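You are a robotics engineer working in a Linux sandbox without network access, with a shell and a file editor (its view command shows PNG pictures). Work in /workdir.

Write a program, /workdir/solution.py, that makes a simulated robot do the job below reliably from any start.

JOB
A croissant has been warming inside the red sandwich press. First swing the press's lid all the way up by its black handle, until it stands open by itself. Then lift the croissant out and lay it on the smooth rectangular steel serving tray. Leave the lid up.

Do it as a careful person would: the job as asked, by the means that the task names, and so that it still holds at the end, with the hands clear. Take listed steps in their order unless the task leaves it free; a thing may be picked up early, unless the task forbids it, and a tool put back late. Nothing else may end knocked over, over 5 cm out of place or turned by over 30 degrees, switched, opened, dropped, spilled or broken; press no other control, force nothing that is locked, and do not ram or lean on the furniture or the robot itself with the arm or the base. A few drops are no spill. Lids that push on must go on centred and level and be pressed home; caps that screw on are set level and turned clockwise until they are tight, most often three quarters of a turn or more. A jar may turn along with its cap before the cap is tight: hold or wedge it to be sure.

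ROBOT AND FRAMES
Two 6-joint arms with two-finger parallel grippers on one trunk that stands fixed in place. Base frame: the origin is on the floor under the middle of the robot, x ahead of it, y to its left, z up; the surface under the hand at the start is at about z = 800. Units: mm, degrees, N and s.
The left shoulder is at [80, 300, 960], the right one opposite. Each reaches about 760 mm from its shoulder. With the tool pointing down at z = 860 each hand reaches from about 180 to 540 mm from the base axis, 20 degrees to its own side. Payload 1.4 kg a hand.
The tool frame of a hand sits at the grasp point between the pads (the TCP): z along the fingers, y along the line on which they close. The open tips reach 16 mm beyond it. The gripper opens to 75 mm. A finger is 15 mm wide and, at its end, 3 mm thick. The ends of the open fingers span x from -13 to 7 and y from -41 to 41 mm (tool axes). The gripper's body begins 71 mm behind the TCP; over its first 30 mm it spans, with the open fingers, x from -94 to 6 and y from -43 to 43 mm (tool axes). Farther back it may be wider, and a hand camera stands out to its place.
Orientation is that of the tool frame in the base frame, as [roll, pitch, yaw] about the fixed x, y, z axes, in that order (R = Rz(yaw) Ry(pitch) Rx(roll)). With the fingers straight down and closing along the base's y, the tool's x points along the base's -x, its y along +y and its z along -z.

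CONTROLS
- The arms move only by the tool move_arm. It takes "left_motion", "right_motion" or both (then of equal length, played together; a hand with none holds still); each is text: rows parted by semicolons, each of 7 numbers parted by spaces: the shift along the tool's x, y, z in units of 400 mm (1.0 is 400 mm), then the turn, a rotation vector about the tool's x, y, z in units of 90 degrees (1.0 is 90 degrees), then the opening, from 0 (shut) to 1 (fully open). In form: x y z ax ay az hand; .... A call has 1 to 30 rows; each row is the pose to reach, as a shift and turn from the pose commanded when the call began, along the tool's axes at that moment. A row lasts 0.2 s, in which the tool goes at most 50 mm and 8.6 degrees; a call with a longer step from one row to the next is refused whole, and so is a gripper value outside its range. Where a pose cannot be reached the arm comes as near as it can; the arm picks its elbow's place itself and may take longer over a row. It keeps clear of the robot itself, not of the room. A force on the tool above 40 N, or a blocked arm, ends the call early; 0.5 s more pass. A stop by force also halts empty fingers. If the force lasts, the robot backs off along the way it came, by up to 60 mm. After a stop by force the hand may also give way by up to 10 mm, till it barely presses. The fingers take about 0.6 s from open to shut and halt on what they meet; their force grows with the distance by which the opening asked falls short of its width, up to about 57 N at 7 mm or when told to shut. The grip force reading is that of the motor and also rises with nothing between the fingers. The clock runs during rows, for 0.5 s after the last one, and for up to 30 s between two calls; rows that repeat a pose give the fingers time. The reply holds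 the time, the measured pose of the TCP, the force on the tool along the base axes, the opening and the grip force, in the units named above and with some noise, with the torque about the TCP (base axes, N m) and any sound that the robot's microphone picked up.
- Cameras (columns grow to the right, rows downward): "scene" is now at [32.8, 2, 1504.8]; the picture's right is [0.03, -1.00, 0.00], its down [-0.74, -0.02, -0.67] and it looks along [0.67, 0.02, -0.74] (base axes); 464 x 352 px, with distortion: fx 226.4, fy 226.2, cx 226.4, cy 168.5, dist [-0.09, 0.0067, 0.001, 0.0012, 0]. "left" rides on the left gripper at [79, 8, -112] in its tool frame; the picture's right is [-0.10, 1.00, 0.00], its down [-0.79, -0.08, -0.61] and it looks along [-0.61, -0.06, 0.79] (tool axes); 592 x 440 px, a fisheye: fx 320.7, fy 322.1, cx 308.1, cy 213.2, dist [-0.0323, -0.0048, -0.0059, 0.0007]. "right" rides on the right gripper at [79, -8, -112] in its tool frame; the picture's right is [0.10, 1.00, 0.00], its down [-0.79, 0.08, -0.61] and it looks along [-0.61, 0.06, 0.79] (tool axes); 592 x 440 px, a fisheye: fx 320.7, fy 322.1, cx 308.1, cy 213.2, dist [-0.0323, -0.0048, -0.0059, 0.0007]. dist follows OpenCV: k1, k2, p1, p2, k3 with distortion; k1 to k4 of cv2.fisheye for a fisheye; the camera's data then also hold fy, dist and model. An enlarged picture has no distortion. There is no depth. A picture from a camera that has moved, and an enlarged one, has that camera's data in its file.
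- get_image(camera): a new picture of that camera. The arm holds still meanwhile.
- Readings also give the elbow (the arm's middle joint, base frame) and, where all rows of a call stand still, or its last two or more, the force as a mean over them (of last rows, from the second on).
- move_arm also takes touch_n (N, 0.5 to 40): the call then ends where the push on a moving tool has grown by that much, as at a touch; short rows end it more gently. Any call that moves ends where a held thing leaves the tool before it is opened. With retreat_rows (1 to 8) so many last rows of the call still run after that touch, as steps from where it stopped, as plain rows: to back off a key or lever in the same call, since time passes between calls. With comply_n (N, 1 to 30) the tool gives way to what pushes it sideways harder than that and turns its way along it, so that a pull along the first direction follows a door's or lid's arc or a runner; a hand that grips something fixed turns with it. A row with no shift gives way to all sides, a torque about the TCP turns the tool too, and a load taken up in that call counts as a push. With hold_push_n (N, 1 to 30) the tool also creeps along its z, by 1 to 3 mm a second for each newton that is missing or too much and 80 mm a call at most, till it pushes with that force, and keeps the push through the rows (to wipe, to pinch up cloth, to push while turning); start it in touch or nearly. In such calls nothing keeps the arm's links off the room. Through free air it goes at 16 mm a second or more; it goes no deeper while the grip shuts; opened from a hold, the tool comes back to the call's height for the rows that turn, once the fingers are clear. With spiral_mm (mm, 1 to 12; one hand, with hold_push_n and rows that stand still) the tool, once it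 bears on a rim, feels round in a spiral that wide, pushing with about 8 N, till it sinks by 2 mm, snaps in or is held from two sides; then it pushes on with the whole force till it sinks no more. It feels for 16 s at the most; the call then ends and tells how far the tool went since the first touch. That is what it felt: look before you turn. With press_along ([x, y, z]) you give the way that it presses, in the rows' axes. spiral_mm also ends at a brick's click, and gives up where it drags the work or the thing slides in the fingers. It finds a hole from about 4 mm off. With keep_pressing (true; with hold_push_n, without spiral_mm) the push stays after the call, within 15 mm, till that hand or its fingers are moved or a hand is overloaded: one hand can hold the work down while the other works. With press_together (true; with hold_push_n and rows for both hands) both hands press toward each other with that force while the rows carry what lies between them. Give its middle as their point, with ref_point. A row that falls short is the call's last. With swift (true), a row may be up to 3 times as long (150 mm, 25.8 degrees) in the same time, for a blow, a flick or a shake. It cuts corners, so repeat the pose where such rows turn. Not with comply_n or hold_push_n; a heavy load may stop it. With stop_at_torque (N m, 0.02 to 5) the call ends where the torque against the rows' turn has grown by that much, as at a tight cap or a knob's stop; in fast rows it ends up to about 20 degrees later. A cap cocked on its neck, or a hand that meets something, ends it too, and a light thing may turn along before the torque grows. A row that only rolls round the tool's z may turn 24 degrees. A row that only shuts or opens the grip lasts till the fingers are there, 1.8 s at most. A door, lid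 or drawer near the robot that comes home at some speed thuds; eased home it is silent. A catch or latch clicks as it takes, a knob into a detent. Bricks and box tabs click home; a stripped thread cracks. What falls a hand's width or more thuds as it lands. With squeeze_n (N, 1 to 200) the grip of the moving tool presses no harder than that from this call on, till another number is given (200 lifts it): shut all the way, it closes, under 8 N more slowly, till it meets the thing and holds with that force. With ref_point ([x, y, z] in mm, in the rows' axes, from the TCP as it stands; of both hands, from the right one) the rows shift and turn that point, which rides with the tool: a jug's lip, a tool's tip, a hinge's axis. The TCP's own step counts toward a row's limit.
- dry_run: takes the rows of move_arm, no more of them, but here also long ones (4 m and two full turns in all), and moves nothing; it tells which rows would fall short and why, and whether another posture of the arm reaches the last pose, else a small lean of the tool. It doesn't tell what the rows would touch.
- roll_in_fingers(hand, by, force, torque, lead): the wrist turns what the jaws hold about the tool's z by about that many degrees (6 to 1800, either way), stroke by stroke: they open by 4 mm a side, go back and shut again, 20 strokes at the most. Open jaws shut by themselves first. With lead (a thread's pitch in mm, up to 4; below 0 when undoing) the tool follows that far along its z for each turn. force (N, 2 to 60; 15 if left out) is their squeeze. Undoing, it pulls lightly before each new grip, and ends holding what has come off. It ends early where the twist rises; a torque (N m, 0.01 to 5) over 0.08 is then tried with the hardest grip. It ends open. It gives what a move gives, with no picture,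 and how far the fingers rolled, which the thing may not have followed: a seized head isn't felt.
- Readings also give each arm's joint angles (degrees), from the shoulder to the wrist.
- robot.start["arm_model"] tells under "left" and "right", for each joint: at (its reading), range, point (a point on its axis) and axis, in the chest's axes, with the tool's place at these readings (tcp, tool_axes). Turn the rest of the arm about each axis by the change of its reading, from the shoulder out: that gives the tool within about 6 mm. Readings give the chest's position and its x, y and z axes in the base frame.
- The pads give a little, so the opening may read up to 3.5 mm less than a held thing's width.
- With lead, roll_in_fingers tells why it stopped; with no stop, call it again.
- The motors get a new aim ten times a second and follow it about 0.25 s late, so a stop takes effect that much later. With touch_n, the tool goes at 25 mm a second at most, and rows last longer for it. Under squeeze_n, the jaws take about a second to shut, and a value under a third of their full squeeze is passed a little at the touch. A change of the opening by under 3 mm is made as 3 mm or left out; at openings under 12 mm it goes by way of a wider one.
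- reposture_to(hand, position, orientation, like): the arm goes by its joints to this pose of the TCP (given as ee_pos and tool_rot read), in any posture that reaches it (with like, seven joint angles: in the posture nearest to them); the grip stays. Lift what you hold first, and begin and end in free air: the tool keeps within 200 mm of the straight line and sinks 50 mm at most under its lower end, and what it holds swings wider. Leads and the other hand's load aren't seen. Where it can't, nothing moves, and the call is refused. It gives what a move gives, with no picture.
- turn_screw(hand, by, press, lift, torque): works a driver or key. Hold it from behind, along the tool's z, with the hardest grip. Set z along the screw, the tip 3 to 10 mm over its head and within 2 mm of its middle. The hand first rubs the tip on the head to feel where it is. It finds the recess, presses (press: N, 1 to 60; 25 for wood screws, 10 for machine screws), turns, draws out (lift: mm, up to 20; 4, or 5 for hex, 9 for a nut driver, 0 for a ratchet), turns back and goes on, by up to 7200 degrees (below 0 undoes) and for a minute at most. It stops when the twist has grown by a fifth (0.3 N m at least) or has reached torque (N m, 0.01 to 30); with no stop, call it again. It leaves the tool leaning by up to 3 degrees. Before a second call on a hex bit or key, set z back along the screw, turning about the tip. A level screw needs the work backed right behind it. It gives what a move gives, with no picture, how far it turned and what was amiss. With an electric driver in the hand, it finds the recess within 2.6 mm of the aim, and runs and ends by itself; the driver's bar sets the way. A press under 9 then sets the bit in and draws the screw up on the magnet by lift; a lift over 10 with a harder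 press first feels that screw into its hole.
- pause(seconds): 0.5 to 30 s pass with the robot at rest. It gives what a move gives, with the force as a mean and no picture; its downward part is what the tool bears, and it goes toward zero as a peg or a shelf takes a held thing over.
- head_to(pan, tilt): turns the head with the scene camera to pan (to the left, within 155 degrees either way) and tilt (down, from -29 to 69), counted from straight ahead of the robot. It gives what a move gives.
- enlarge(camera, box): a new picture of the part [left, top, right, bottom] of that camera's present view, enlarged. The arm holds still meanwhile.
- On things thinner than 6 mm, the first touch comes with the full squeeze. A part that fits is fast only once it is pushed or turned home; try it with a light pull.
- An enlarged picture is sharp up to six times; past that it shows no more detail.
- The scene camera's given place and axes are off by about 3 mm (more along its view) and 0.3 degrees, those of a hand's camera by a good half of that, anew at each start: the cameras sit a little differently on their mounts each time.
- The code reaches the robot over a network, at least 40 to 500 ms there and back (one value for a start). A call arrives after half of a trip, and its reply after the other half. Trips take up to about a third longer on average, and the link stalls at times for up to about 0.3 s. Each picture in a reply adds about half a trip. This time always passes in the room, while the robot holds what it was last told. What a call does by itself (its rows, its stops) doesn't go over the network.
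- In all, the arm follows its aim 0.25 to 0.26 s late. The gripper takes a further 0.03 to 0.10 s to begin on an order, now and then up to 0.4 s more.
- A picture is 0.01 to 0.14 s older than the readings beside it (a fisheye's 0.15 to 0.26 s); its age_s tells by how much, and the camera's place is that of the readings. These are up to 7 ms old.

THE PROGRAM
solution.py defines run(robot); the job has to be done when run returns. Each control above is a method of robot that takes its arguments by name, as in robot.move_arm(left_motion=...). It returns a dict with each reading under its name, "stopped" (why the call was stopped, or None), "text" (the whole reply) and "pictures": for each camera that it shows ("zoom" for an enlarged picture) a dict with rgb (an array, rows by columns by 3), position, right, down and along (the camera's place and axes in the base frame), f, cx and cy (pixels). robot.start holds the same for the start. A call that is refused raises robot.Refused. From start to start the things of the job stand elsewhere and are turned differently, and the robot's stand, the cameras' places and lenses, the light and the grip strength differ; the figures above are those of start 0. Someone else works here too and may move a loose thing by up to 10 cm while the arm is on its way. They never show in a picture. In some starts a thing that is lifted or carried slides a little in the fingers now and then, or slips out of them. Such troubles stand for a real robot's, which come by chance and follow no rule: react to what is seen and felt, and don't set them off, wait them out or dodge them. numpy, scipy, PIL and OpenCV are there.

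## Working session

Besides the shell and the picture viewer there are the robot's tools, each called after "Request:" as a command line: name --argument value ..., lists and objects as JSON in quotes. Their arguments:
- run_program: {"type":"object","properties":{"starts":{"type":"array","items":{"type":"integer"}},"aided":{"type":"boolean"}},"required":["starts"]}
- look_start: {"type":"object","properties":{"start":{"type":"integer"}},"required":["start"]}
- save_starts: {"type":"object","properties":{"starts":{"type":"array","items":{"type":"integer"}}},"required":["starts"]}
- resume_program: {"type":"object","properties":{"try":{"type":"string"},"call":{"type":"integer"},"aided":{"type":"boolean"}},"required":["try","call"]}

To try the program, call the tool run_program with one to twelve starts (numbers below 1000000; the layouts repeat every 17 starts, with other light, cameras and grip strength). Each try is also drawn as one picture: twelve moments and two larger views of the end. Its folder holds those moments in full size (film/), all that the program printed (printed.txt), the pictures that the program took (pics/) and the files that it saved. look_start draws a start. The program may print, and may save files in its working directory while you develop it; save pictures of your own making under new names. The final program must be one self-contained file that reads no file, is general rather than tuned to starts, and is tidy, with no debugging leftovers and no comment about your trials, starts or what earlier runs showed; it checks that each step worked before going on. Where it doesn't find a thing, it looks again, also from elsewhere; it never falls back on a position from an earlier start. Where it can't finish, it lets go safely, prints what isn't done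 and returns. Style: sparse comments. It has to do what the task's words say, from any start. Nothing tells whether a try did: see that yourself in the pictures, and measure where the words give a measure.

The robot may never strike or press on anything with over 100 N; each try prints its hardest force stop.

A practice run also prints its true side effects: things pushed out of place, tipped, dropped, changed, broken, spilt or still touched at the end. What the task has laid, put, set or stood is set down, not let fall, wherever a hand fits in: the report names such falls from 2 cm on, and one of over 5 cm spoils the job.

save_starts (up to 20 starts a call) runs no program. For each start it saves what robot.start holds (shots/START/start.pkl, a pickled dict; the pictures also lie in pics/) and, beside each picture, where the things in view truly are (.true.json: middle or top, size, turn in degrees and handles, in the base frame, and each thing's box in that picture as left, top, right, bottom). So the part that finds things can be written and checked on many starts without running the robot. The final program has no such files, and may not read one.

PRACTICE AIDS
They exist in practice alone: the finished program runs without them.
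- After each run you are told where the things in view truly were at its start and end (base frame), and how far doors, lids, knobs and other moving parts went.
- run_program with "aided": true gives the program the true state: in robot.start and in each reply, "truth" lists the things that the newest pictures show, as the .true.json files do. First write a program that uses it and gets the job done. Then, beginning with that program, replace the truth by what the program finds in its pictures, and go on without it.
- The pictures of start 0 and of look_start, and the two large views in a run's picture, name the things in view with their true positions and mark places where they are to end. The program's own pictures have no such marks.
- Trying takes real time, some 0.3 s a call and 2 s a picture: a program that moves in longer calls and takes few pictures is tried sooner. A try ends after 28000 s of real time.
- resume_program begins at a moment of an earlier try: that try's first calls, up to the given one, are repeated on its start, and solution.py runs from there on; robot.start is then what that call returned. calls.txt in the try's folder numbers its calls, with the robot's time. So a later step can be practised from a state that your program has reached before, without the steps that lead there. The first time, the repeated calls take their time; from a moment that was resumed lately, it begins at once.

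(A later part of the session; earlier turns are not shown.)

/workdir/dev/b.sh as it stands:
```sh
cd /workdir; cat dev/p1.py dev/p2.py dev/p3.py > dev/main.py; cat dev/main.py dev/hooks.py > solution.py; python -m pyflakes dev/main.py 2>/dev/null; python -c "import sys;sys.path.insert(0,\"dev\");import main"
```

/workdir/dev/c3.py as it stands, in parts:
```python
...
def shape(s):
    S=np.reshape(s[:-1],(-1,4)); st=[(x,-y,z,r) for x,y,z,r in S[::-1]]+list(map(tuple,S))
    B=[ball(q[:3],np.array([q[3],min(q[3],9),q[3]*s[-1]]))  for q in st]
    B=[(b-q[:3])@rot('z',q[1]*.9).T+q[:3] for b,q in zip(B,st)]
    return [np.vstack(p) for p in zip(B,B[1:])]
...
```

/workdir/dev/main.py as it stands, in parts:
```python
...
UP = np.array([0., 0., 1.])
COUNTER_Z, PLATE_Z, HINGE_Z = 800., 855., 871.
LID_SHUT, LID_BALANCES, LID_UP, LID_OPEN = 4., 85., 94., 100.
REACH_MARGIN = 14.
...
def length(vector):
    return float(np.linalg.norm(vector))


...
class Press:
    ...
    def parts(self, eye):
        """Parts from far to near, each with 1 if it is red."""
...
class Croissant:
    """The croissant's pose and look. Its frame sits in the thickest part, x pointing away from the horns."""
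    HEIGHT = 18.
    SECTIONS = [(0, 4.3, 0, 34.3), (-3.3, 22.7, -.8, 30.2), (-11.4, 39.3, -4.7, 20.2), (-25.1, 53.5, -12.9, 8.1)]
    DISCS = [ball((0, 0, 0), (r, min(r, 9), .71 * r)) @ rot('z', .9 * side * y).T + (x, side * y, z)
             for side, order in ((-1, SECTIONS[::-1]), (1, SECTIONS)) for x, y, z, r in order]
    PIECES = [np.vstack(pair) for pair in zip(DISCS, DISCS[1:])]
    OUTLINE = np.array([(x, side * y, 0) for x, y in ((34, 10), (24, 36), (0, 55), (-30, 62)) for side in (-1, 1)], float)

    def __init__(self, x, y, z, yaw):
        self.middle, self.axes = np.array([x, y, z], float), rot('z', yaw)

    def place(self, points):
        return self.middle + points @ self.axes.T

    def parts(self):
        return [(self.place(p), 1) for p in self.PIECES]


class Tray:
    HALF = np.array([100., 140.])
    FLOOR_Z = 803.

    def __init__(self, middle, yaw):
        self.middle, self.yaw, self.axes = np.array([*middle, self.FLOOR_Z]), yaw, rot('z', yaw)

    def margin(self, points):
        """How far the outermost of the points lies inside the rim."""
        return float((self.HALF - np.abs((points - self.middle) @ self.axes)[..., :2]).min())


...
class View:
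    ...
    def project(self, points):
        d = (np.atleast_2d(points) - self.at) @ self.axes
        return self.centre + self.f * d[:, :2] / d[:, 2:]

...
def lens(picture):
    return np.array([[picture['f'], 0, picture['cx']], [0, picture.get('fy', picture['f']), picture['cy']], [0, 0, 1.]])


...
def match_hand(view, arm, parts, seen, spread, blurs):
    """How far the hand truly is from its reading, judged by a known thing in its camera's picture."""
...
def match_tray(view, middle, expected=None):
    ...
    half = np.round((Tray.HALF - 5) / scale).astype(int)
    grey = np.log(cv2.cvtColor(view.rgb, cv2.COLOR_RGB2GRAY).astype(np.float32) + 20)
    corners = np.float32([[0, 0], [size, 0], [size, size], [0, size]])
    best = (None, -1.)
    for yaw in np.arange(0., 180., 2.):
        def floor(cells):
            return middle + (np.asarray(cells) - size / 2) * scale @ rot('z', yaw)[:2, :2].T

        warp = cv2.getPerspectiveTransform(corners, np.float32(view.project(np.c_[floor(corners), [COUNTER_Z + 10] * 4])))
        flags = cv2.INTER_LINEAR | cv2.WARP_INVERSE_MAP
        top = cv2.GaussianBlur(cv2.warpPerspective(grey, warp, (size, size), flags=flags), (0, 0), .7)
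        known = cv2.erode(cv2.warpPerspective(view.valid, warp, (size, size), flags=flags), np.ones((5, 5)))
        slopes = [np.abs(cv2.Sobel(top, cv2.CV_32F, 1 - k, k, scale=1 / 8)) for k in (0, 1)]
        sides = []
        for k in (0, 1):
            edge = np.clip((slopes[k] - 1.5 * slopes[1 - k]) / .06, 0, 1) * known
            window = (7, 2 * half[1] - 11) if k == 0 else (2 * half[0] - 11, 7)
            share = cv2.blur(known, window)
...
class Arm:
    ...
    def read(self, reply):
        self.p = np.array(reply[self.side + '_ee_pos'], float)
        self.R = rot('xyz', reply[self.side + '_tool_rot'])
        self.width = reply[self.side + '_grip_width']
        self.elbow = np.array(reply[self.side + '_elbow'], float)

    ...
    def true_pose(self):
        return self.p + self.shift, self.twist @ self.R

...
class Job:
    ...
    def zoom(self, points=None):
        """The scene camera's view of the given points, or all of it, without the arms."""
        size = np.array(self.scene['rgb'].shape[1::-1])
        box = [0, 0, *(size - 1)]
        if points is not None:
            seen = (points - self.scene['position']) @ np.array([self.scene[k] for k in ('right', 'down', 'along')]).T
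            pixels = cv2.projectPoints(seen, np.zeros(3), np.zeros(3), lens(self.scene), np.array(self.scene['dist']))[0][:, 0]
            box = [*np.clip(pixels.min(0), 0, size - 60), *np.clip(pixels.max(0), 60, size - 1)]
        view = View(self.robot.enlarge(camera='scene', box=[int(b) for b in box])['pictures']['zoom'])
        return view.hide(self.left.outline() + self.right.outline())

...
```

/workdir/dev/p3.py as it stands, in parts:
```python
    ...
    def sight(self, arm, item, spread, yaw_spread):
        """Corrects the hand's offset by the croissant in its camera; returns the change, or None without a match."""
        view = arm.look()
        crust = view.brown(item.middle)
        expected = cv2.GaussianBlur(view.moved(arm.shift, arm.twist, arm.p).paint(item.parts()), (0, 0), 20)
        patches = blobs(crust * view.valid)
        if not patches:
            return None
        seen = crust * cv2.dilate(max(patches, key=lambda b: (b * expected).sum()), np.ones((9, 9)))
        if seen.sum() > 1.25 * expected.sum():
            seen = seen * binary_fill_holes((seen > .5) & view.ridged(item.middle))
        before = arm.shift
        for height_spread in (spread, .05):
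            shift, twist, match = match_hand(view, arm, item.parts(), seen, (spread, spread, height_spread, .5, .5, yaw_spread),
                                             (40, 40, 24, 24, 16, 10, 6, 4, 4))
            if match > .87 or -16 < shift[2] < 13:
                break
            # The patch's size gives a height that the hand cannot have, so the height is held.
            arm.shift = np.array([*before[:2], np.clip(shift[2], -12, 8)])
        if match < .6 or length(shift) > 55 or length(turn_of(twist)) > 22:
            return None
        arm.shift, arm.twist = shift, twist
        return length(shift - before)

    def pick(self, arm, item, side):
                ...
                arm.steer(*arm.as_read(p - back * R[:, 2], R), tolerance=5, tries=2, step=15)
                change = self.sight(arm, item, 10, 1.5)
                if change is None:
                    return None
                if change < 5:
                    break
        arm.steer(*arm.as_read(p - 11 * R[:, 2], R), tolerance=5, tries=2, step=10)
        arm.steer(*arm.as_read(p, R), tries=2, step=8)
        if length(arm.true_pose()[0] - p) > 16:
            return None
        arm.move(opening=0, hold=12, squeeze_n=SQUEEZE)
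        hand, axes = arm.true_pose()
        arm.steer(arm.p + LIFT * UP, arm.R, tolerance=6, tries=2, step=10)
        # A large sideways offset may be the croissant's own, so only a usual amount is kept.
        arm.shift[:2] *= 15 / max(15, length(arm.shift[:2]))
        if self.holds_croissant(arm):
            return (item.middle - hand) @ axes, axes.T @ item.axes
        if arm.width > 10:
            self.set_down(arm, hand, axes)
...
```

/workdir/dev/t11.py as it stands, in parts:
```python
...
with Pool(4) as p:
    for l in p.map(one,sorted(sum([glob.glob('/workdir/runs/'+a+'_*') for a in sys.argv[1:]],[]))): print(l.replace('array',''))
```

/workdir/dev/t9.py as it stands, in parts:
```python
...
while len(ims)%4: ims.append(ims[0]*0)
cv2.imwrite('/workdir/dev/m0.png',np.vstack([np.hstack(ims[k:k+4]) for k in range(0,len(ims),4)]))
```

```bash
cd /workdir; python - <<'EOF'
def sub(f,a,b):
    s=open(f).read(); assert s.count(a)==1,(f,a,s.count(a)); open(f,'w').write(s.replace(a,b))
sub('dev/p1.py','''    OUTLINE = np.array([(x, side * y, 0) for x, y in ((34, 10), (24, 36), (0, 55), (-30, 62)) for side in (-1, 1)], float)
''','''    OUTLINE = np.array([(x, side * y, 0.) for x, y in ((34, 10), (24, 36), (0, 55), (-30, 62)) for side in (-1, 1)])
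''')
sub('dev/p1.py','''        warp = cv2.getPerspectiveTransform(corners, np.float32(view.project(np.c_[floor(corners), [COUNTER_Z + 10] * 4])))
''','''        pixels = view.project(np.c_[floor(corners), [Tray.RIM_Z] * 4])
        warp = cv2.getPerspectiveTransform(corners, np.float32(pixels))
''')
sub('dev/p1.py','''    FLOOR_Z = 803.
''','''    FLOOR_Z, RIM_Z = COUNTER_Z + 3, COUNTER_Z + 10
''')
sub('dev/p1.py','''COUNTER_Z, PLATE_Z, HINGE_Z = 800., 855., 871.
''','''COUNTER_Z = 800.
PLATE_Z, HINGE_Z = COUNTER_Z + 55, COUNTER_Z + 71
''')
sub('dev/p2.py','''            pixels = cv2.projectPoints(seen, np.zeros(3), np.zeros(3), lens(self.scene), np.array(self.scene['dist']))[0][:, 0]
''','''            zero, distortion = np.zeros(3), np.array(self.scene['dist'])
            pixels = cv2.projectPoints(seen, zero, zero, lens(self.scene), distortion)[0][:, 0]
''')
sub('dev/p3.py','''            shift, twist, match = match_hand(view, arm, item.parts(), seen, (spread, spread, height_spread, .5, .5, yaw_spread),
                                             (40, 40, 24, 24, 16, 10, 6, 4, 4))
''','''            spreads = (spread, spread, height_spread, .5, .5, yaw_spread)
            shift, twist, match = match_hand(view, arm, item.parts(), seen, spreads, (40, 40, 24, 24, 16, 10, 6, 4, 4))
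''')
sub('dev/p3.py','''        if length(arm.true_pose()[0] - p) > 16:
            return None
''','''        if length(arm.true_pose()[0] - p) > 16:
            return None
''')
EOF
sh dev/b.sh; awk 'length>120{print FILENAME": "FNR": "length}' dev/main.py; sed -n '/# the croissant/,$p' dev/main.py | sed -n 1,125p; grep -n "#" dev/main.py
```

```text
    # the croissant

    def spot_croissant(self):
        item, match = match_croissant(self.zoom(block((260, 780), (-480, 480), (COUNTER_Z, 880))), self.press)
        if match > .35:
            item, match = match_croissant(self.zoom(item.middle + block((-90, 90), (-110, 110), (-20, 20))), self.press)
        return item if match > .5 else None

    def tray_near(self, middle, expected=None):
        view = self.zoom(np.array([*middle, COUNTER_Z]) + block((-250, 250), (-300, 300), (0, 15)))
        return match_tray(view.hide(self.press.solid()), middle, expected)

    def spot_tray(self):
        tray, match = max((self.tray_near(np.array([510., y])) for y in (-180, 180)), key=lambda found: found[1])
        return tray if match > .44 else None

    def recheck_tray(self, tray):
        """The same tray if it has stayed, a new one if it has moved, None if that is unclear."""
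        now, match = self.tray_near(tray.middle[:2], tray)
        return tray if length(now.middle - tray.middle) < 18 else now if match > .45 else None

    def is_free(self, arm, p, R, reach=REACH_MARGIN):
        """Whether the arm reaches this true pose with the hand clear of the press and of bottles."""
        hand = p + Arm.HAND @ R.T
        return (arm.slack(*arm.as_read(p, R)) >= reach and not self.press.touches(hand, 12)
                and all(np.linalg.norm(hand[:, :2] - foot, axis=1).min() > 70 for foot in self.bottles))

    def plan_pick(self, arm, item, side):
        """The most upright grasp across the croissant's middle with the camera to one side, as (cost, p, R)."""
        options = [(across ** 2 + .12 * (along - 12 * side) ** 2 + .8 * (yaw - 90) ** 2, across, along, yaw)
                   for across in range(-30, 31, 3) for along in range(-35, 36, 5) for yaw in (90, 78, 102)]
        for cost, across, along, yaw in sorted(options):
            R = item.axes @ rot('xy', (-along, across)) @ tool(90, side * yaw)
            height = TIP_GAP - (Arm.TIPS @ R[2]).min() - item.HEIGHT
            p = item.middle + R[:, 2] * height / R[2, 2]
            if self.is_free(arm, p, R) and self.is_free(arm, p - 70 * R[:, 2], R, REACH_MARGIN - 4):
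                return cost, p, R
        return None

    def plan_lay(self, arm, grip, roll, tray):
        """Where to hold the hand so that the croissant lies well inside the rim and nearly level."""
        middle, axes = grip
        across = np.cross(UP, arm.inward(tray.middle))
        spots = tray.middle + block(range(-70, 71, 10), range(-100, 101, 10), [Croissant.HEIGHT]) @ tray.axes.T
        options = []
        for yaw in range(-180, 180, 12):
            outline = Croissant.OUTLINE @ rot('z', yaw).T
            margins = np.array([tray.margin(spot + outline) for spot in spots])
            for tilt in range(0, 37, 3):
                R = turn(across * tilt) @ rot('z', yaw) @ axes.T
                rolling = arm.roll(tray.middle, R) - roll
                costs = tilt ** 2 + np.maximum(55 - margins, 0) ** 2 + .008 * rolling ** 2
                hands = spots - R @ middle + UP * tilt * .25
                fits = [k for k in np.argsort(np.linalg.norm(hands - arm.shoulder, axis=1)) if margins[k] > 14]
                if fits and arm.slack(*arm.as_read(hands[fits[0]], R)) >= REACH_MARGIN:
                    options += [(costs[k] + .02 * length(spots[k] - tray.middle) ** 2, hands[k], R) for k in fits]
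        return next((o for o in sorted(options, key=lambda o: o[0]) if self.is_free(arm, *o[1:])), None)

    def sight(self, arm, item, spread, yaw_spread):
        """Corrects the hand's offset by the croissant in its camera; returns the change, or None without a match."""
        view = arm.look()
        crust = view.brown(item.middle)
        expected = cv2.GaussianBlur(view.moved(arm.shift, arm.twist, arm.p).paint(item.parts()), (0, 0), 20)
        patches = blobs(crust * view.valid)
        if not patches:
            return None
        seen = crust * cv2.dilate(max(patches, key=lambda b: (b * expected).sum()), np.ones((9, 9)))
        if seen.sum() > 1.25 * expected.sum():
            seen = seen * binary_fill_holes((seen > .5) & view.ridged(item.middle))
        before = arm.shift
        for height_spread in (spread, .05):
            spreads = (spread, spread, height_spread, .5, .5, yaw_spread)
            shift, twist, match = match_hand(view, arm, item.parts(), seen, spreads, (40, 40, 24, 24, 16, 10, 6, 4, 4))
            if match > .87 or -16 < shift[2] < 13:
                break
            # The patch's size gives a height that the hand cannot have, so the height is held.
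            arm.shift = np.array([*before[:2], np.clip(shift[2], -12, 8)])
        if match < .6 or length(shift) > 55 or length(turn_of(twist)) > 22:
            return None
        arm.shift, arm.twist = shift, twist
        return length(shift - before)

    def pick(self, arm, item, side):
        """Grips and lifts the croissant. Returns its middle and axes in the tool frame, or None."""
        _, p, R = self.plan_pick(arm, item, side)
        view_point = p - 70 * R[:, 2] + 15 * R[:, 0]
        above = np.array([*(view_point + 80 * arm.inward(p))[:2], 985])
        if not arm.travel([arm.as_read(above, R), arm.as_read(view_point, R)], opening=1):
            return None
        plan = self.plan_pick(arm, item, side) if self.sight(arm, item, 25, 5) is not None else None
        if plan is None:
            return None
        _, p, R = plan
        for back in (45, 28):
            for _ in range(3):
                arm.steer(*arm.as_read(p - back * R[:, 2], R), tolerance=5, tries=2, step=15)
                change = self.sight(arm, item, 10, 1.5)
                if change is None:
                    return None
                if change < 5:
                    break
        arm.steer(*arm.as_read(p - 11 * R[:, 2], R), tolerance=5, tries=2, step=10)
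        arm.steer(*arm.as_read(p, R), tries=2, step=8)
        if length(arm.true_pose()[0] - p) > 16:
            return None
        arm.move(opening=0, hold=12, squeeze_n=SQUEEZE)
        hand, axes = arm.true_pose()
        arm.steer(arm.p + LIFT * UP, arm.R, tolerance=6, tries=2, step=10)
        # A large sideways offset may be the croissant's own, so only a usual amount is kept.
        arm.shift[:2] *= 15 / max(15, length(arm.shift[:2]))
        if self.holds_croissant(arm):
            return (item.middle - hand) @ axes, axes.T @ item.axes
        if arm.width > 10:
            self.set_down(arm, hand, axes)
        return None

    def holds_croissant(self, arm):
        if not 10 < arm.width < 70:
            return False
        view = arm.look()
        between = view.paint([(ball(arm.p, 20), 1)]) * view.valid
        return (view.brown(arm.p) * between).sum() > .25 * between.sum()

    def carry(self, arm, grip, p, R):
        """Takes the croissant to just above a pose, keeping low. False if the arm stopped on the way."""
23:# ---------------------------------------------------------------- geometry
71:# ---------------------------------------------------------------- shapes, as lists of convex point sets
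182:# ---------------------------------------------------------------- pictures
392:# ---------------------------------------------------------------- arms
501:# ---------------------------------------------------------------- the job
515:    # looking
569:    # moving
584:    # the lid
671:                # At full stretch, a new grip nearer the fingertips takes the lid the rest of the way.
698:    # the croissant
773:            # The patch's size gives a height that the hand cannot have, so the height is held.
806:        # A large sideways offset may be the croissant's own, so only a usual amount is kept.
847:        # The lower finger of a leaning hand sinks as it opens, so the hand rises with it.
```

```bash
cd /workdir; cp dev/main.py solution.py; python -c "import solution"; grep -nE "open\(|pickle|truth|log\(|STATE" solution.py | grep -v np.log; wc -l solution.py; md5sum solution.py
```

```text
937 solution.py
6ce374f6424c6ed8f37a82ba85127523  solution.py
```

Request:
run_program --starts '[1000,1001,1002,1003,1004,1005,1006,1007,1008,1009,1010,1011]'

```text
start 1000: the program ran to its end; ended at 119 s after 74 calls; force stops 0; side effects: none; picture: runs/021_start1000/film.png
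truly, at the start (base frame, mm): sandwich press plate middle [545.0, 190.0, 903.0], turned to 4.3 degrees (shut 0.0, open 100.0); wholemeal croissant middle [517.0, 190.0, 869.0]; serving tray middle [422.0, -140.0, 807.0], turned 160.0 degrees; ham and cheese sandwich middle [340.0, 430.0, 815.0]; syrup bottle middle [470.0, -370.0, 920.0], turned -180.0 degrees; sandwich press switch middle [429.0, 80.0, 828.0], turned to -7.0 degrees (shut -7.0, open 7.0); sandwich press middle [566.0, 190.0, 834.0], turned -90.0 degrees; cream key middle [565.0, 565.0, 1085.0], slid to -0.0 (shut 0.0, open 4.0)
truly, at the end (base frame, mm): sandwich press plate middle [729.0, 190.0, 1006.0], turned to 100.0 degrees (shut 0.0, open 100.0); wholemeal croissant middle [429.0, -111.0, 820.0]; serving tray middle [422.0, -140.0, 807.0], turned 160.0 degrees; ham and cheese sandwich middle [340.0, 430.0, 815.0]; syrup bottle middle [470.0, -370.0, 920.0], turned -180.0 degrees; sandwich press switch middle [429.0, 80.0, 828.0], turned to -7.0 degrees (shut -7.0, open 7.0); sandwich press middle [566.0, 190.0, 834.0], turned -90.0 degrees; cream key middle [565.0, 565.0, 1085.0], slid to -0.0 (shut 0.0, open 4.0)
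truly, parts that move: sandwich press plate turns from 0 (shut) to 100 (open) degrees: 4.3 at the start, 4.3 to 100 on the way, 100 at the end; sandwich press switch turns from -7 (shut) to 7 (open) degrees: -7 at the start, -7 to -7 on the way, -7 at the end; cream key slides from 0 (shut) to 4 (open) mm: -0 at the start, -0 to -0 on the way, -0 at the end; cream well lid turns from 0 (shut) to 88 (open) degrees: -0 at the start, -0 to -0 on the way, -0 at the end
Done: the lid stands open and the croissant lies on the tray.

start 1001: the program ran to its end; ended at 110 s after 82 calls; force stops 0; side effects: none; picture: runs/021_start1001/film.png
truly, at the start (base frame, mm): sandwich press plate middle [545.0, 190.0, 903.0], turned to 4.3 degrees (shut 0.0, open 100.0); wholemeal croissant middle [517.0, 190.0, 869.0]; serving tray middle [406.0, -153.0, 807.0], turned 124.0 degrees; ham and cheese sandwich middle [340.0, 430.0, 815.0]; syrup bottle middle [470.0, -370.0, 920.0], turned -180.0 degrees; sandwich press switch middle [429.0, 80.0, 828.0], turned to -7.0 degrees (shut -7.0, open 7.0); sandwich press middle [566.0, 190.0, 834.0], turned -90.0 degrees; cream key middle [565.0, 565.0, 1085.0], slid to -0.0 (shut 0.0, open 4.0)
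truly, at the end (base frame, mm): sandwich press plate middle [729.0, 190.0, 1006.0], turned to 100.0 degrees (shut 0.0, open 100.0); wholemeal croissant middle [408.0, -163.0, 820.0]; serving tray middle [403.0, -152.0, 807.0], turned 124.0 degrees; ham and cheese sandwich middle [340.0, 430.0, 815.0]; syrup bottle middle [470.0, -370.0, 920.0], turned -180.0 degrees; sandwich press switch middle [429.0, 80.0, 828.0], turned to -7.0 degrees (shut -7.0, open 7.0); sandwich press middle [566.0, 190.0, 834.0], turned -90.0 degrees; cream key middle [565.0, 565.0, 1085.0], slid to -0.0 (shut 0.0, open 4.0)
truly, parts that move: sandwich press plate turns from 0 (shut) to 100 (open) degrees: 4.3 at the start, 4.3 to 100 on the way, 100 at the end; sandwich press switch turns from -7 (shut) to 7 (open) degrees: -7 at the start, -7 to -7 on the way, -7 at the end; cream key slides from 0 (shut) to 4 (open) mm: -0 at the start, -0 to -0 on the way, -0 at the end; cream well lid turns from 0 (shut) to 88 (open) degrees: -0 at the start, -0 to -0 on the way, -0 at the end
Done: the lid stands open and the croissant lies on the tray.

start 1002: the program ran to its end; ended at 114 s after 77 calls; force stops 0; side effects: none; picture: runs/021_start1002/film.png
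truly, at the start (base frame, mm): sandwich press plate middle [545.0, 140.0, 903.0], turned to 4.3 degrees (shut 0.0, open 100.0); serving tray middle [389.0, -146.0, 807.0], turned -97.0 degrees; ham and cheese sandwich middle [340.0, 380.0, 815.0]; syrup bottle middle [470.0, -420.0, 920.0], turned -180.0 degrees; sandwich press switch middle [429.0, 30.0, 828.0], turned to -7.0 degrees (shut -7.0, open 7.0); sandwich press middle [566.0, 140.0, 834.0], turned -90.0 degrees; cream key middle [565.0, 515.0, 1085.0], slid to -0.0 (shut 0.0, open 4.0); power switch of the cream whipper middle [559.0, 645.0, 1000.0], turned to 90.0 degrees (shut 0.0, open 90.0); highball middle [742.0, -320.0, 1145.0], turned -105.0 degrees
truly, at the end (base frame, mm): sandwich press plate middle [729.0, 140.0, 1006.0], turned to 100.0 degrees (shut 0.0, open 100.0); wholemeal croissant middle [366.0, -141.0, 819.0]; serving tray middle [389.0, -146.0, 807.0], turned -97.0 degrees; ham and cheese sandwich middle [340.0, 380.0, 815.0]; syrup bottle middle [470.0, -420.0, 920.0], turned -180.0 degrees; cream key middle [565.0, 515.0, 1085.0], slid to -0.0 (shut 0.0, open 4.0); sandwich press switch middle [429.0, 30.0, 828.0], turned to -7.0 degrees (shut -7.0, open 7.0); sandwich press middle [566.0, 140.0, 834.0], turned -90.0 degrees; power switch of the cream whipper middle [559.0, 645.0, 1000.0], turned to 90.0 degrees (shut 0.0, open 90.0)
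truly, parts that move: sandwich press plate turns from 0 (shut) to 100 (open) degrees: 4.3 at the start, 3.6 to 100 on the way, 100 at the end; sandwich press switch turns from -7 (shut) to 7 (open) degrees: -7 at the start, -7 to -7 on the way, -7 at the end; cream key slides from 0 (shut) to 4 (open) mm: -0 at the start, -0 to -0 on the way, -0 at the end; power switch of the cream whipper turns from 0 (shut) to 90 (open) degrees: 90 at the start, 90 to 90 on the way, 90 at the end; cream well lid turns from 0 (shut) to 88 (open) degrees: -0 at the start, -0 to -0 on the way, -0 at the end
Done: the lid stands open and the croissant lies on the tray.

start 1003: the program ran to its end; ended at 115 s after 75 calls; force stops 0; side effects: none; picture: runs/021_start1003/film.png
truly, at the start (base frame, mm): sandwich press plate middle [545.0, 140.0, 903.0], turned to 4.3 degrees (shut 0.0, open 100.0); serving tray middle [503.0, -198.0, 807.0], turned -142.0 degrees; ham and cheese sandwich middle [340.0, 380.0, 815.0]; syrup bottle middle [470.0, -420.0, 920.0], turned -180.0 degrees; sandwich press switch middle [429.0, 30.0, 828.0], turned to -7.0 degrees (shut -7.0, open 7.0); sandwich press middle [566.0, 140.0, 834.0], turned -90.0 degrees; cream key middle [565.0, 515.0, 1085.0], slid to -0.0 (shut 0.0, open 4.0); highball middle [742.0, -320.0, 1145.0], turned -105.0 degrees; power switch of the cream whipper middle [559.0, 645.0, 1000.0], turned to 90.0 degrees (shut 0.0, open 90.0)
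truly, at the end (base frame, mm): sandwich press plate middle [729.0, 140.0, 1006.0], turned to 100.0 degrees (shut 0.0, open 100.0); wholemeal croissant middle [479.0, -149.0, 820.0]; serving tray middle [503.0, -198.0, 807.0], turned -142.0 degrees; ham and cheese sandwich middle [340.0, 380.0, 815.0]; syrup bottle middle [470.0, -420.0, 920.0], turned -180.0 degrees; cream key middle [565.0, 515.0, 1085.0], slid to -0.0 (shut 0.0, open 4.0); sandwich press switch middle [429.0, 30.0, 828.0], turned to -7.0 degrees (shut -7.0, open 7.0); sandwich press middle [566.0, 140.0, 834.0], turned -90.0 degrees; power switch of the cream whipper middle [559.0, 645.0, 1000.0], turned to 90.0 degrees (shut 0.0, open 90.0)
truly, parts that move: sandwich press plate turns from 0 (shut) to 100 (open) degrees: 4.3 at the start, 4.3 to 100 on the way, 100 at the end; sandwich press switch turns from -7 (shut) to 7 (open) degrees: -7 at the start, -7 to -7 on the way, -7 at the end; cream key slides from 0 (shut) to 4 (open) mm: -0 at the start, -0 to -0 on the way, -0 at the end; power switch of the cream whipper turns from 0 (shut) to 90 (open) degrees: 90 at the start, 90 to 90 on the way, 90 at the end; cream well lid turns from 0 (shut) to 88 (open) degrees: -0 at the start, -0 to -0 on the way, -0 at the end
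Done: the lid stands open and the croissant lies on the tray.

start 1004: the program ran to its end; ended at 96 s after 76 calls; force stops 0; side effects: none; picture: runs/021_start1004/film.png
truly, at the start (base frame, mm): sandwich press plate middle [545.0, 190.0, 903.0], turned to 4.3 degrees (shut 0.0, open 100.0); wholemeal croissant middle [517.0, 190.0, 869.0]; serving tray middle [448.0, -176.0, 807.0], turned 175.0 degrees; ham and cheese sandwich middle [340.0, 430.0, 815.0]; syrup bottle middle [470.0, -370.0, 920.0], turned -180.0 degrees; sandwich press switch middle [429.0, 80.0, 828.0], turned to -7.0 degrees (shut -7.0, open 7.0); sandwich press middle [566.0, 190.0, 834.0], turned -90.0 degrees; cream key middle [565.0, 565.0, 1085.0], slid to -0.0 (shut 0.0, open 4.0)
truly, at the end (base frame, mm): sandwich press plate middle [729.0, 190.0, 1006.0], turned to 100.0 degrees (shut 0.0, open 100.0); wholemeal croissant middle [452.0, -162.0, 819.0]; serving tray middle [448.0, -176.0, 807.0], turned 175.0 degrees; ham and cheese sandwich middle [340.0, 430.0, 815.0]; syrup bottle middle [470.0, -370.0, 920.0], turned -180.0 degrees; sandwich press switch middle [429.0, 80.0, 828.0], turned to -7.0 degrees (shut -7.0, open 7.0); sandwich press middle [566.0, 190.0, 834.0], turned -90.0 degrees; cream key middle [565.0, 565.0, 1085.0], slid to -0.0 (shut 0.0, open 4.0)
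truly, parts that move: sandwich press plate turns from 0 (shut) to 100 (open) degrees: 4.3 at the start, 4.1 to 100 on the way, 100 at the end; sandwich press switch turns from -7 (shut) to 7 (open) degrees: -7 at the start, -7 to -7 on the way, -7 at the end; cream key slides from 0 (shut) to 4 (open) mm: -0 at the start, -0 to -0 on the way, -0 at the end; cream well lid turns from 0 (shut) to 88 (open) degrees: -0 at the start, -0 to -0 on the way, -0 at the end
Done: the lid stands open and the croissant lies on the tray.

start 1005: the program ran to its end; ended at 111 s after 81 calls; force stops 0; side effects: none; picture: runs/021_start1005/film.png
truly, at the start (base frame, mm): sandwich press plate middle [595.0, 190.0, 903.0], turned to 4.3 degrees (shut 0.0, open 100.0); wholemeal croissant middle [567.0, 190.0, 869.0]; serving tray middle [455.0, -155.0, 807.0], turned 116.0 degrees; ham and cheese sandwich middle [390.0, 430.0, 815.0]; syrup bottle middle [520.0, -370.0, 920.0], turned -180.0 degrees; sandwich press switch middle [479.0, 80.0, 828.0], turned to -7.0 degrees (shut -7.0, open 7.0); sandwich press middle [616.0, 190.0, 834.0], turned -90.0 degrees
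truly, at the end (base frame, mm): sandwich press plate middle [779.0, 190.0, 1006.0], turned to 100.0 degrees (shut 0.0, open 100.0); wholemeal croissant middle [449.0, -168.0, 820.0]; serving tray middle [456.0, -159.0, 807.0], turned 116.0 degrees; ham and cheese sandwich middle [390.0, 430.0, 815.0]; syrup bottle middle [520.0, -370.0, 920.0], turned -180.0 degrees; sandwich press switch middle [479.0, 80.0, 828.0], turned to -7.0 degrees (shut -7.0, open 7.0); sandwich press middle [616.0, 190.0, 834.0], turned -90.0 degrees
truly, parts that move: sandwich press plate turns from 0 (shut) to 100 (open) degrees: 4.3 at the start, 4.3 to 100 on the way, 100 at the end; sandwich press switch turns from -7 (shut) to 7 (open) degrees: -7 at the start, -7 to -7 on the way, -7 at the end; cream key slides from 0 (shut) to 4 (open) mm: -0 at the start, -0 to -0 on the way, -0 at the end; cream well lid turns from 0 (shut) to 88 (open) degrees: -0 at the start, -0 to -0 on the way, -0 at the end
Done: the lid stands open and the croissant lies on the tray.

start 1006: the program ran to its end; ended at 100 s after 81 calls; force stops 0; side effects: none; picture: runs/021_start1006/film.png
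truly, at the start (base frame, mm): sandwich press plate middle [595.0, 190.0, 903.0], turned to 4.3 degrees (shut 0.0, open 100.0); wholemeal croissant middle [567.0, 190.0, 869.0]; serving tray middle [497.0, -148.0, 807.0], turned -169.0 degrees; ham and cheese sandwich middle [390.0, 430.0, 815.0]; syrup bottle middle [520.0, -370.0, 920.0], turned -180.0 degrees; sandwich press switch middle [479.0, 80.0, 828.0], turned to -7.0 degrees (shut -7.0, open 7.0); sandwich press middle [616.0, 190.0, 834.0], turned -90.0 degrees
truly, at the end (base frame, mm): sandwich press plate middle [780.0, 190.0, 1006.0], turned to 100.0 degrees (shut 0.0, open 100.0); wholemeal croissant middle [496.0, -122.0, 820.0]; serving tray middle [495.0, -148.0, 807.0], turned -169.0 degrees; ham and cheese sandwich middle [390.0, 430.0, 815.0]; syrup bottle middle [520.0, -370.0, 920.0], turned -180.0 degrees; sandwich press switch middle [479.0, 80.0, 828.0], turned to -7.0 degrees (shut -7.0, open 7.0); sandwich press middle [616.0, 190.0, 834.0], turned -90.0 degrees
truly, parts that move: sandwich press plate turns from 0 (shut) to 100 (open) degrees: 4.3 at the start, 4.3 to 100 on the way, 100 at the end; sandwich press switch turns from -7 (shut) to 7 (open) degrees: -7 at the start, -7 to -7 on the way, -7 at the end; cream key slides from 0 (shut) to 4 (open) mm: -0 at the start, -0 to -0 on the way, -0 at the end; cream well lid turns from 0 (shut) to 88 (open) degrees: -0 at the start, -0 to -0 on the way, -0 at the end
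Done: the lid stands open and the croissant lies on the tray.

start 1007: the program ran to its end; ended at 121 s after 83 calls; force stops 0; side effects: none; picture: runs/021_start1007/film.png
truly, at the start (base frame, mm): sandwich press plate middle [595.0, 190.0, 903.0], turned to 4.3 degrees (shut 0.0, open 100.0); wholemeal croissant middle [567.0, 190.0, 869.0]; serving tray middle [539.0, -157.0, 807.0], turned -81.0 degrees; ham and cheese sandwich middle [390.0, 430.0, 815.0]; syrup bottle middle [520.0, -370.0, 920.0], turned -180.0 degrees; sandwich press switch middle [479.0, 80.0, 828.0], turned to -7.0 degrees (shut -7.0, open 7.0); sandwich press middle [616.0, 190.0, 834.0], turned -90.0 degrees
truly, at the end (base frame, mm): sandwich press plate middle [780.0, 190.0, 1006.0], turned to 100.0 degrees (shut 0.0, open 100.0); wholemeal croissant middle [502.0, -170.0, 819.0]; serving tray middle [538.0, -157.0, 807.0], turned -81.0 degrees; ham and cheese sandwich middle [390.0, 430.0, 815.0]; syrup bottle middle [520.0, -370.0, 920.0], turned -180.0 degrees; sandwich press switch middle [479.0, 81.0, 828.0], turned to -7.0 degrees (shut -7.0, open 7.0); sandwich press middle [617.0, 190.0, 834.0], turned -90.0 degrees; cream key middle [615.0, 565.0, 1085.0], slid to -0.0 (shut 0.0, open 4.0)
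truly, parts that move: sandwich press plate turns from 0 (shut) to 100 (open) degrees: 4.3 at the start, 4.1 to 100 on the way, 100 at the end; sandwich press switch turns from -7 (shut) to 7 (open) degrees: -7 at the start, -7 to -7 on the way, -7 at the end; cream key slides from 0 (shut) to 4 (open) mm: -0 at the start, -0 to -0 on the way, -0 at the end; cream well lid turns from 0 (shut) to 88 (open) degrees: -0 at the start, -0 to -0 on the way, -0 at the end
Done: the lid stands open and the croissant lies on the tray.

start 1008: the program ran to its end; ended at 129 s after 82 calls; force stops 0; side effects: none; picture: runs/021_start1008/film.png
truly, at the start (base frame, mm): sandwich press plate middle [545.0, 90.0, 903.0], turned to 4.3 degrees (shut 0.0, open 100.0); serving tray middle [442.0, -222.0, 807.0], turned -99.0 degrees; ham and cheese sandwich middle [340.0, 330.0, 815.0]; syrup bottle middle [470.0, -470.0, 920.0], turned -180.0 degrees; sandwich press switch middle [429.0, -20.0, 828.0], turned to -7.0 degrees (shut -7.0, open 7.0); sandwich press middle [566.0, 90.0, 834.0], turned -90.0 degrees; cream key middle [565.0, 465.0, 1085.0], slid to -0.0 (shut 0.0, open 4.0); power switch of the cream whipper middle [559.0, 595.0, 1000.0], turned to 90.0 degrees (shut 0.0, open 90.0); highball middle [742.0, -370.0, 1145.0], turned -105.0 degrees
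truly, at the end (base frame, mm): sandwich press plate middle [729.0, 90.0, 1006.0], turned to 100.0 degrees (shut 0.0, open 100.0); wholemeal croissant middle [433.0, -203.0, 820.0]; serving tray middle [442.0, -222.0, 807.0], turned -99.0 degrees; ham and cheese sandwich middle [340.0, 330.0, 815.0]; syrup bottle middle [470.0, -470.0, 920.0], turned -180.0 degrees; cream key middle [565.0, 465.0, 1085.0], slid to -0.0 (shut 0.0, open 4.0); power switch of the cream whipper middle [559.0, 595.0, 1000.0], turned to 90.0 degrees (shut 0.0, open 90.0)
truly, parts that move: sandwich press plate turns from 0 (shut) to 100 (open) degrees: 4.3 at the start, 4.3 to 100 on the way, 100 at the end; sandwich press switch turns from -7 (shut) to 7 (open) degrees: -7 at the start, -7 to -7 on the way, -7 at the end; cream key slides from 0 (shut) to 4 (open) mm: -0 at the start, -0 to -0 on the way, -0 at the end; power switch of the cream whipper turns from 0 (shut) to 90 (open) degrees: 90 at the start, 90 to 90 on the way, 90 at the end; cream well lid turns from 0 (shut) to 88 (open) degrees: -0 at the start, -0 to -0 on the way, -0 at the end
Done: the lid stands open and the croissant lies on the tray.

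start 1009: the program ran to its end; ended at 98 s after 76 calls; force stops 0; side effects: none; picture: runs/021_start1009/film.png
truly, at the start (base frame, mm): sandwich press plate middle [545.0, 190.0, 903.0], turned to 4.3 degrees (shut 0.0, open 100.0); wholemeal croissant middle [517.0, 190.0, 869.0]; serving tray middle [507.0, -168.0, 807.0], turned 94.0 degrees; ham and cheese sandwich middle [340.0, 430.0, 815.0]; syrup bottle middle [470.0, -370.0, 920.0], turned -180.0 degrees; sandwich press switch middle [429.0, 80.0, 828.0], turned to -7.0 degrees (shut -7.0, open 7.0); sandwich press middle [566.0, 190.0, 834.0], turned -90.0 degrees; cream key middle [565.0, 565.0, 1085.0], slid to -0.0 (shut 0.0, open 4.0)
truly, at the end (base frame, mm): sandwich press plate middle [729.0, 190.0, 1006.0], turned to 100.0 degrees (shut 0.0, open 100.0); wholemeal croissant middle [489.0, -175.0, 820.0]; serving tray middle [507.0, -165.0, 807.0], turned 93.0 degrees; ham and cheese sandwich middle [340.0, 430.0, 815.0]; syrup bottle middle [470.0, -370.0, 920.0], turned -180.0 degrees; sandwich press switch middle [429.0, 80.0, 828.0], turned to -7.0 degrees (shut -7.0, open 7.0); cream key middle [565.0, 565.0, 1085.0], slid to -0.0 (shut 0.0, open 4.0); sandwich press middle [566.0, 190.0, 834.0], turned -90.0 degrees
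truly, parts that move: sandwich press plate turns from 0 (shut) to 100 (open) degrees: 4.3 at the start, 4.3 to 100 on the way, 100 at the end; sandwich press switch turns from -7 (shut) to 7 (open) degrees: -7 at the start, -7 to -7 on the way, -7 at the end; cream key slides from 0 (shut) to 4 (open) mm: -0 at the start, -0 to -0 on the way, -0 at the end; cream well lid turns from 0 (shut) to 88 (open) degrees: -0 at the start, -0 to -0 on the way, -0 at the end
Done: the lid stands open and the croissant lies on the tray.

start 1010: the program ran to its end; ended at 111 s after 83 calls; force stops 0; side effects: none; picture: runs/021_start1010/film.png
truly, at the start (base frame, mm): sandwich press plate middle [595.0, 140.0, 903.0], turned to 4.3 degrees (shut 0.0, open 100.0); wholemeal croissant middle [567.0, 140.0, 869.0]; serving tray middle [405.0, -181.0, 807.0], turned 1.0 degrees; ham and cheese sandwich middle [390.0, 380.0, 815.0]; syrup bottle middle [520.0, -420.0, 920.0], turned -180.0 degrees; sandwich press switch middle [479.0, 30.0, 828.0], turned to -7.0 degrees (shut -7.0, open 7.0); sandwich press middle [616.0, 140.0, 834.0], turned -90.0 degrees; cream key middle [615.0, 515.0, 1085.0], slid to -0.0 (shut 0.0, open 4.0)
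truly, at the end (base frame, mm): sandwich press plate middle [779.0, 140.0, 1006.0], turned to 100.0 degrees (shut 0.0, open 100.0); wholemeal croissant middle [413.0, -157.0, 820.0]; serving tray middle [403.0, -180.0, 807.0], turned 1.0 degrees; ham and cheese sandwich middle [390.0, 380.0, 815.0]; syrup bottle middle [520.0, -420.0, 920.0], turned -180.0 degrees; cream key middle [615.0, 515.0, 1085.0], slid to -0.0 (shut 0.0, open 4.0); sandwich press switch middle [479.0, 30.0, 828.0], turned to -7.0 degrees (shut -7.0, open 7.0)
truly, parts that move: sandwich press plate turns from 0 (shut) to 100 (open) degrees: 4.3 at the start, 4.3 to 100 on the way, 100 at the end; sandwich press switch turns from -7 (shut) to 7 (open) degrees: -7 at the start, -7 to -7 on the way, -7 at the end; cream key slides from 0 (shut) to 4 (open) mm: -0 at the start, -0 to -0 on the way, -0 at the end; cream well lid turns from 0 (shut) to 88 (open) degrees: -0 at the start, -0 to -0 on the way, -0 at the end
Done: the lid stands open and the croissant lies on the tray.

start 1011: the program ran to its end; ended at 103 s after 80 calls; force stops 0; side effects: none; picture: runs/021_start1011/film.png
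truly, at the start (base frame, mm): sandwich press plate middle [545.0, 190.0, 903.0], turned to 4.3 degrees (shut 0.0, open 100.0); wholemeal croissant middle [517.0, 190.0, 869.0]; serving tray middle [557.0, -123.0, 807.0], turned 177.0 degrees; ham and cheese sandwich middle [340.0, 430.0, 815.0]; syrup bottle middle [470.0, -370.0, 920.0], turned -180.0 degrees; sandwich press switch middle [429.0, 80.0, 828.0], turned to -7.0 degrees (shut -7.0, open 7.0); sandwich press middle [566.0, 190.0, 834.0], turned -90.0 degrees; cream key middle [565.0, 565.0, 1085.0], slid to -0.0 (shut 0.0, open 4.0)
truly, at the end (base frame, mm): sandwich press plate middle [729.0, 190.0, 1006.0], turned to 100.0 degrees (shut 0.0, open 100.0); wholemeal croissant middle [570.0, -109.0, 820.0]; serving tray middle [553.0, -123.0, 807.0], turned 178.0 degrees; ham and cheese sandwich middle [340.0, 430.0, 815.0]; syrup bottle middle [470.0, -370.0, 920.0], turned -180.0 degrees; sandwich press switch middle [429.0, 80.0, 828.0], turned to -7.0 degrees (shut -7.0, open 7.0); sandwich press middle [566.0, 190.0, 834.0], turned -90.0 degrees; cream key middle [565.0, 565.0, 1085.0], slid to -0.0 (shut 0.0, open 4.0)
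truly, parts that move: sandwich press plate turns from 0 (shut) to 100 (open) degrees: 4.3 at the start, 4.3 to 100 on the way, 100 at the end; sandwich press switch turns from -7 (shut) to 7 (open) degrees: -7 at the start, -7 to -7 on the way, -7 at the end; cream key slides from 0 (shut) to 4 (open) mm: -0 at the start, -0 to -0 on the way, -0 at the end; cream well lid turns from 0 (shut) to 88 (open) degrees: -0 at the start, -0 to -0 on the way, -0 at the end
Done: the lid stands open and the croissant lies on the tray.
```

```bash
cd /workdir; ls runs/021_start1000 runs/021_start1000/pics | tr '\n' ' '; cat > dev/ends.py <<'EOF'
import glob,sys,cv2,numpy as np
ims=[]
for d in sorted(glob.glob('/workdir/runs/'+sys.argv[1]+'_*')):
    im=cv2.imread(sorted(glob.glob(d+'/pics/*zoom*.png'))[-3]); h,w=im.shape[:2]; s=min(260/w,260/h)
    a=cv2.resize(im,None,fx=s,fy=s,interpolation=cv2.INTER_AREA); a=np.pad(a,((0,261-a.shape[0]),(0,261-a.shape[1]),(0,0)))
    f=cv2.imread(sorted(glob.glob(d+'/film/*.png'))[-1]); f=cv2.resize(f,(int(261*f.shape[1]/f.shape[0]),261),interpolation=cv2.INTER_AREA)
    x=np.hstack([f,a]); cv2.putText(x,d.split('start')[-1],(3,16),0,.55,(0,255,0),2); ims.append(x)
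while len(ims)%3: ims.append(ims[0]*0)
cv2.imwrite('/workdir/dev/m0.png',np.vstack([np.hstack(ims[k:k+3]) for k in range(0,len(ims),3)]))
EOF
ls runs/021_start1000/film; python dev/ends.py 021
```

```text
runs/021_start1000: calls.txt film film.png pics printed.txt solution.py  runs/021_start1000/pics: 000_left.json 000_left.png 000_right.json 000_right.png 000_scene.json 000_scene.png 005_scene.json 005_scene.png 006_zoom.json 006_zoom.png 007_zoom.json 007_zoom.png 010_zoom.json 010_zoom.png 011_left.json 011_left.png 030_zoom.json 030_zoom.png 034_zoom.json 034_zoom.png 036_zoom.json 036_zoom.png 043_zoom.json 043_zoom.png 044_zoom.json 044_zoom.png 045_zoom.json 045_zoom.png 046_zoom.json 046_zoom.png 048_zoom.json 048_zoom.png 049_zoom.json 049_zoom.png 052_left.json 052_left.png 054_left.json 054_left.png 056_left.json 056_left.png 065_left.json 065_left.png 066_zoom.json 066_zoom.png 069_left.json 069_left.png 070_zoom.json 070_zoom.png 087_zoom.json 087_zoom.png 088_zoom.json 088_zoom.png 089_zoom.json 089_zoom.png 090_zoom.json 090_zoom.png 091_zoom.json 091_zoom.png 00_0s.png
01_7s.png
02_14s.png
03_24s.png
04_37s.png
05_50s.png
06_58s.png
07_72s.png
08_85s.png
09_99s.png
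10_105s.png
11_119s.png
```

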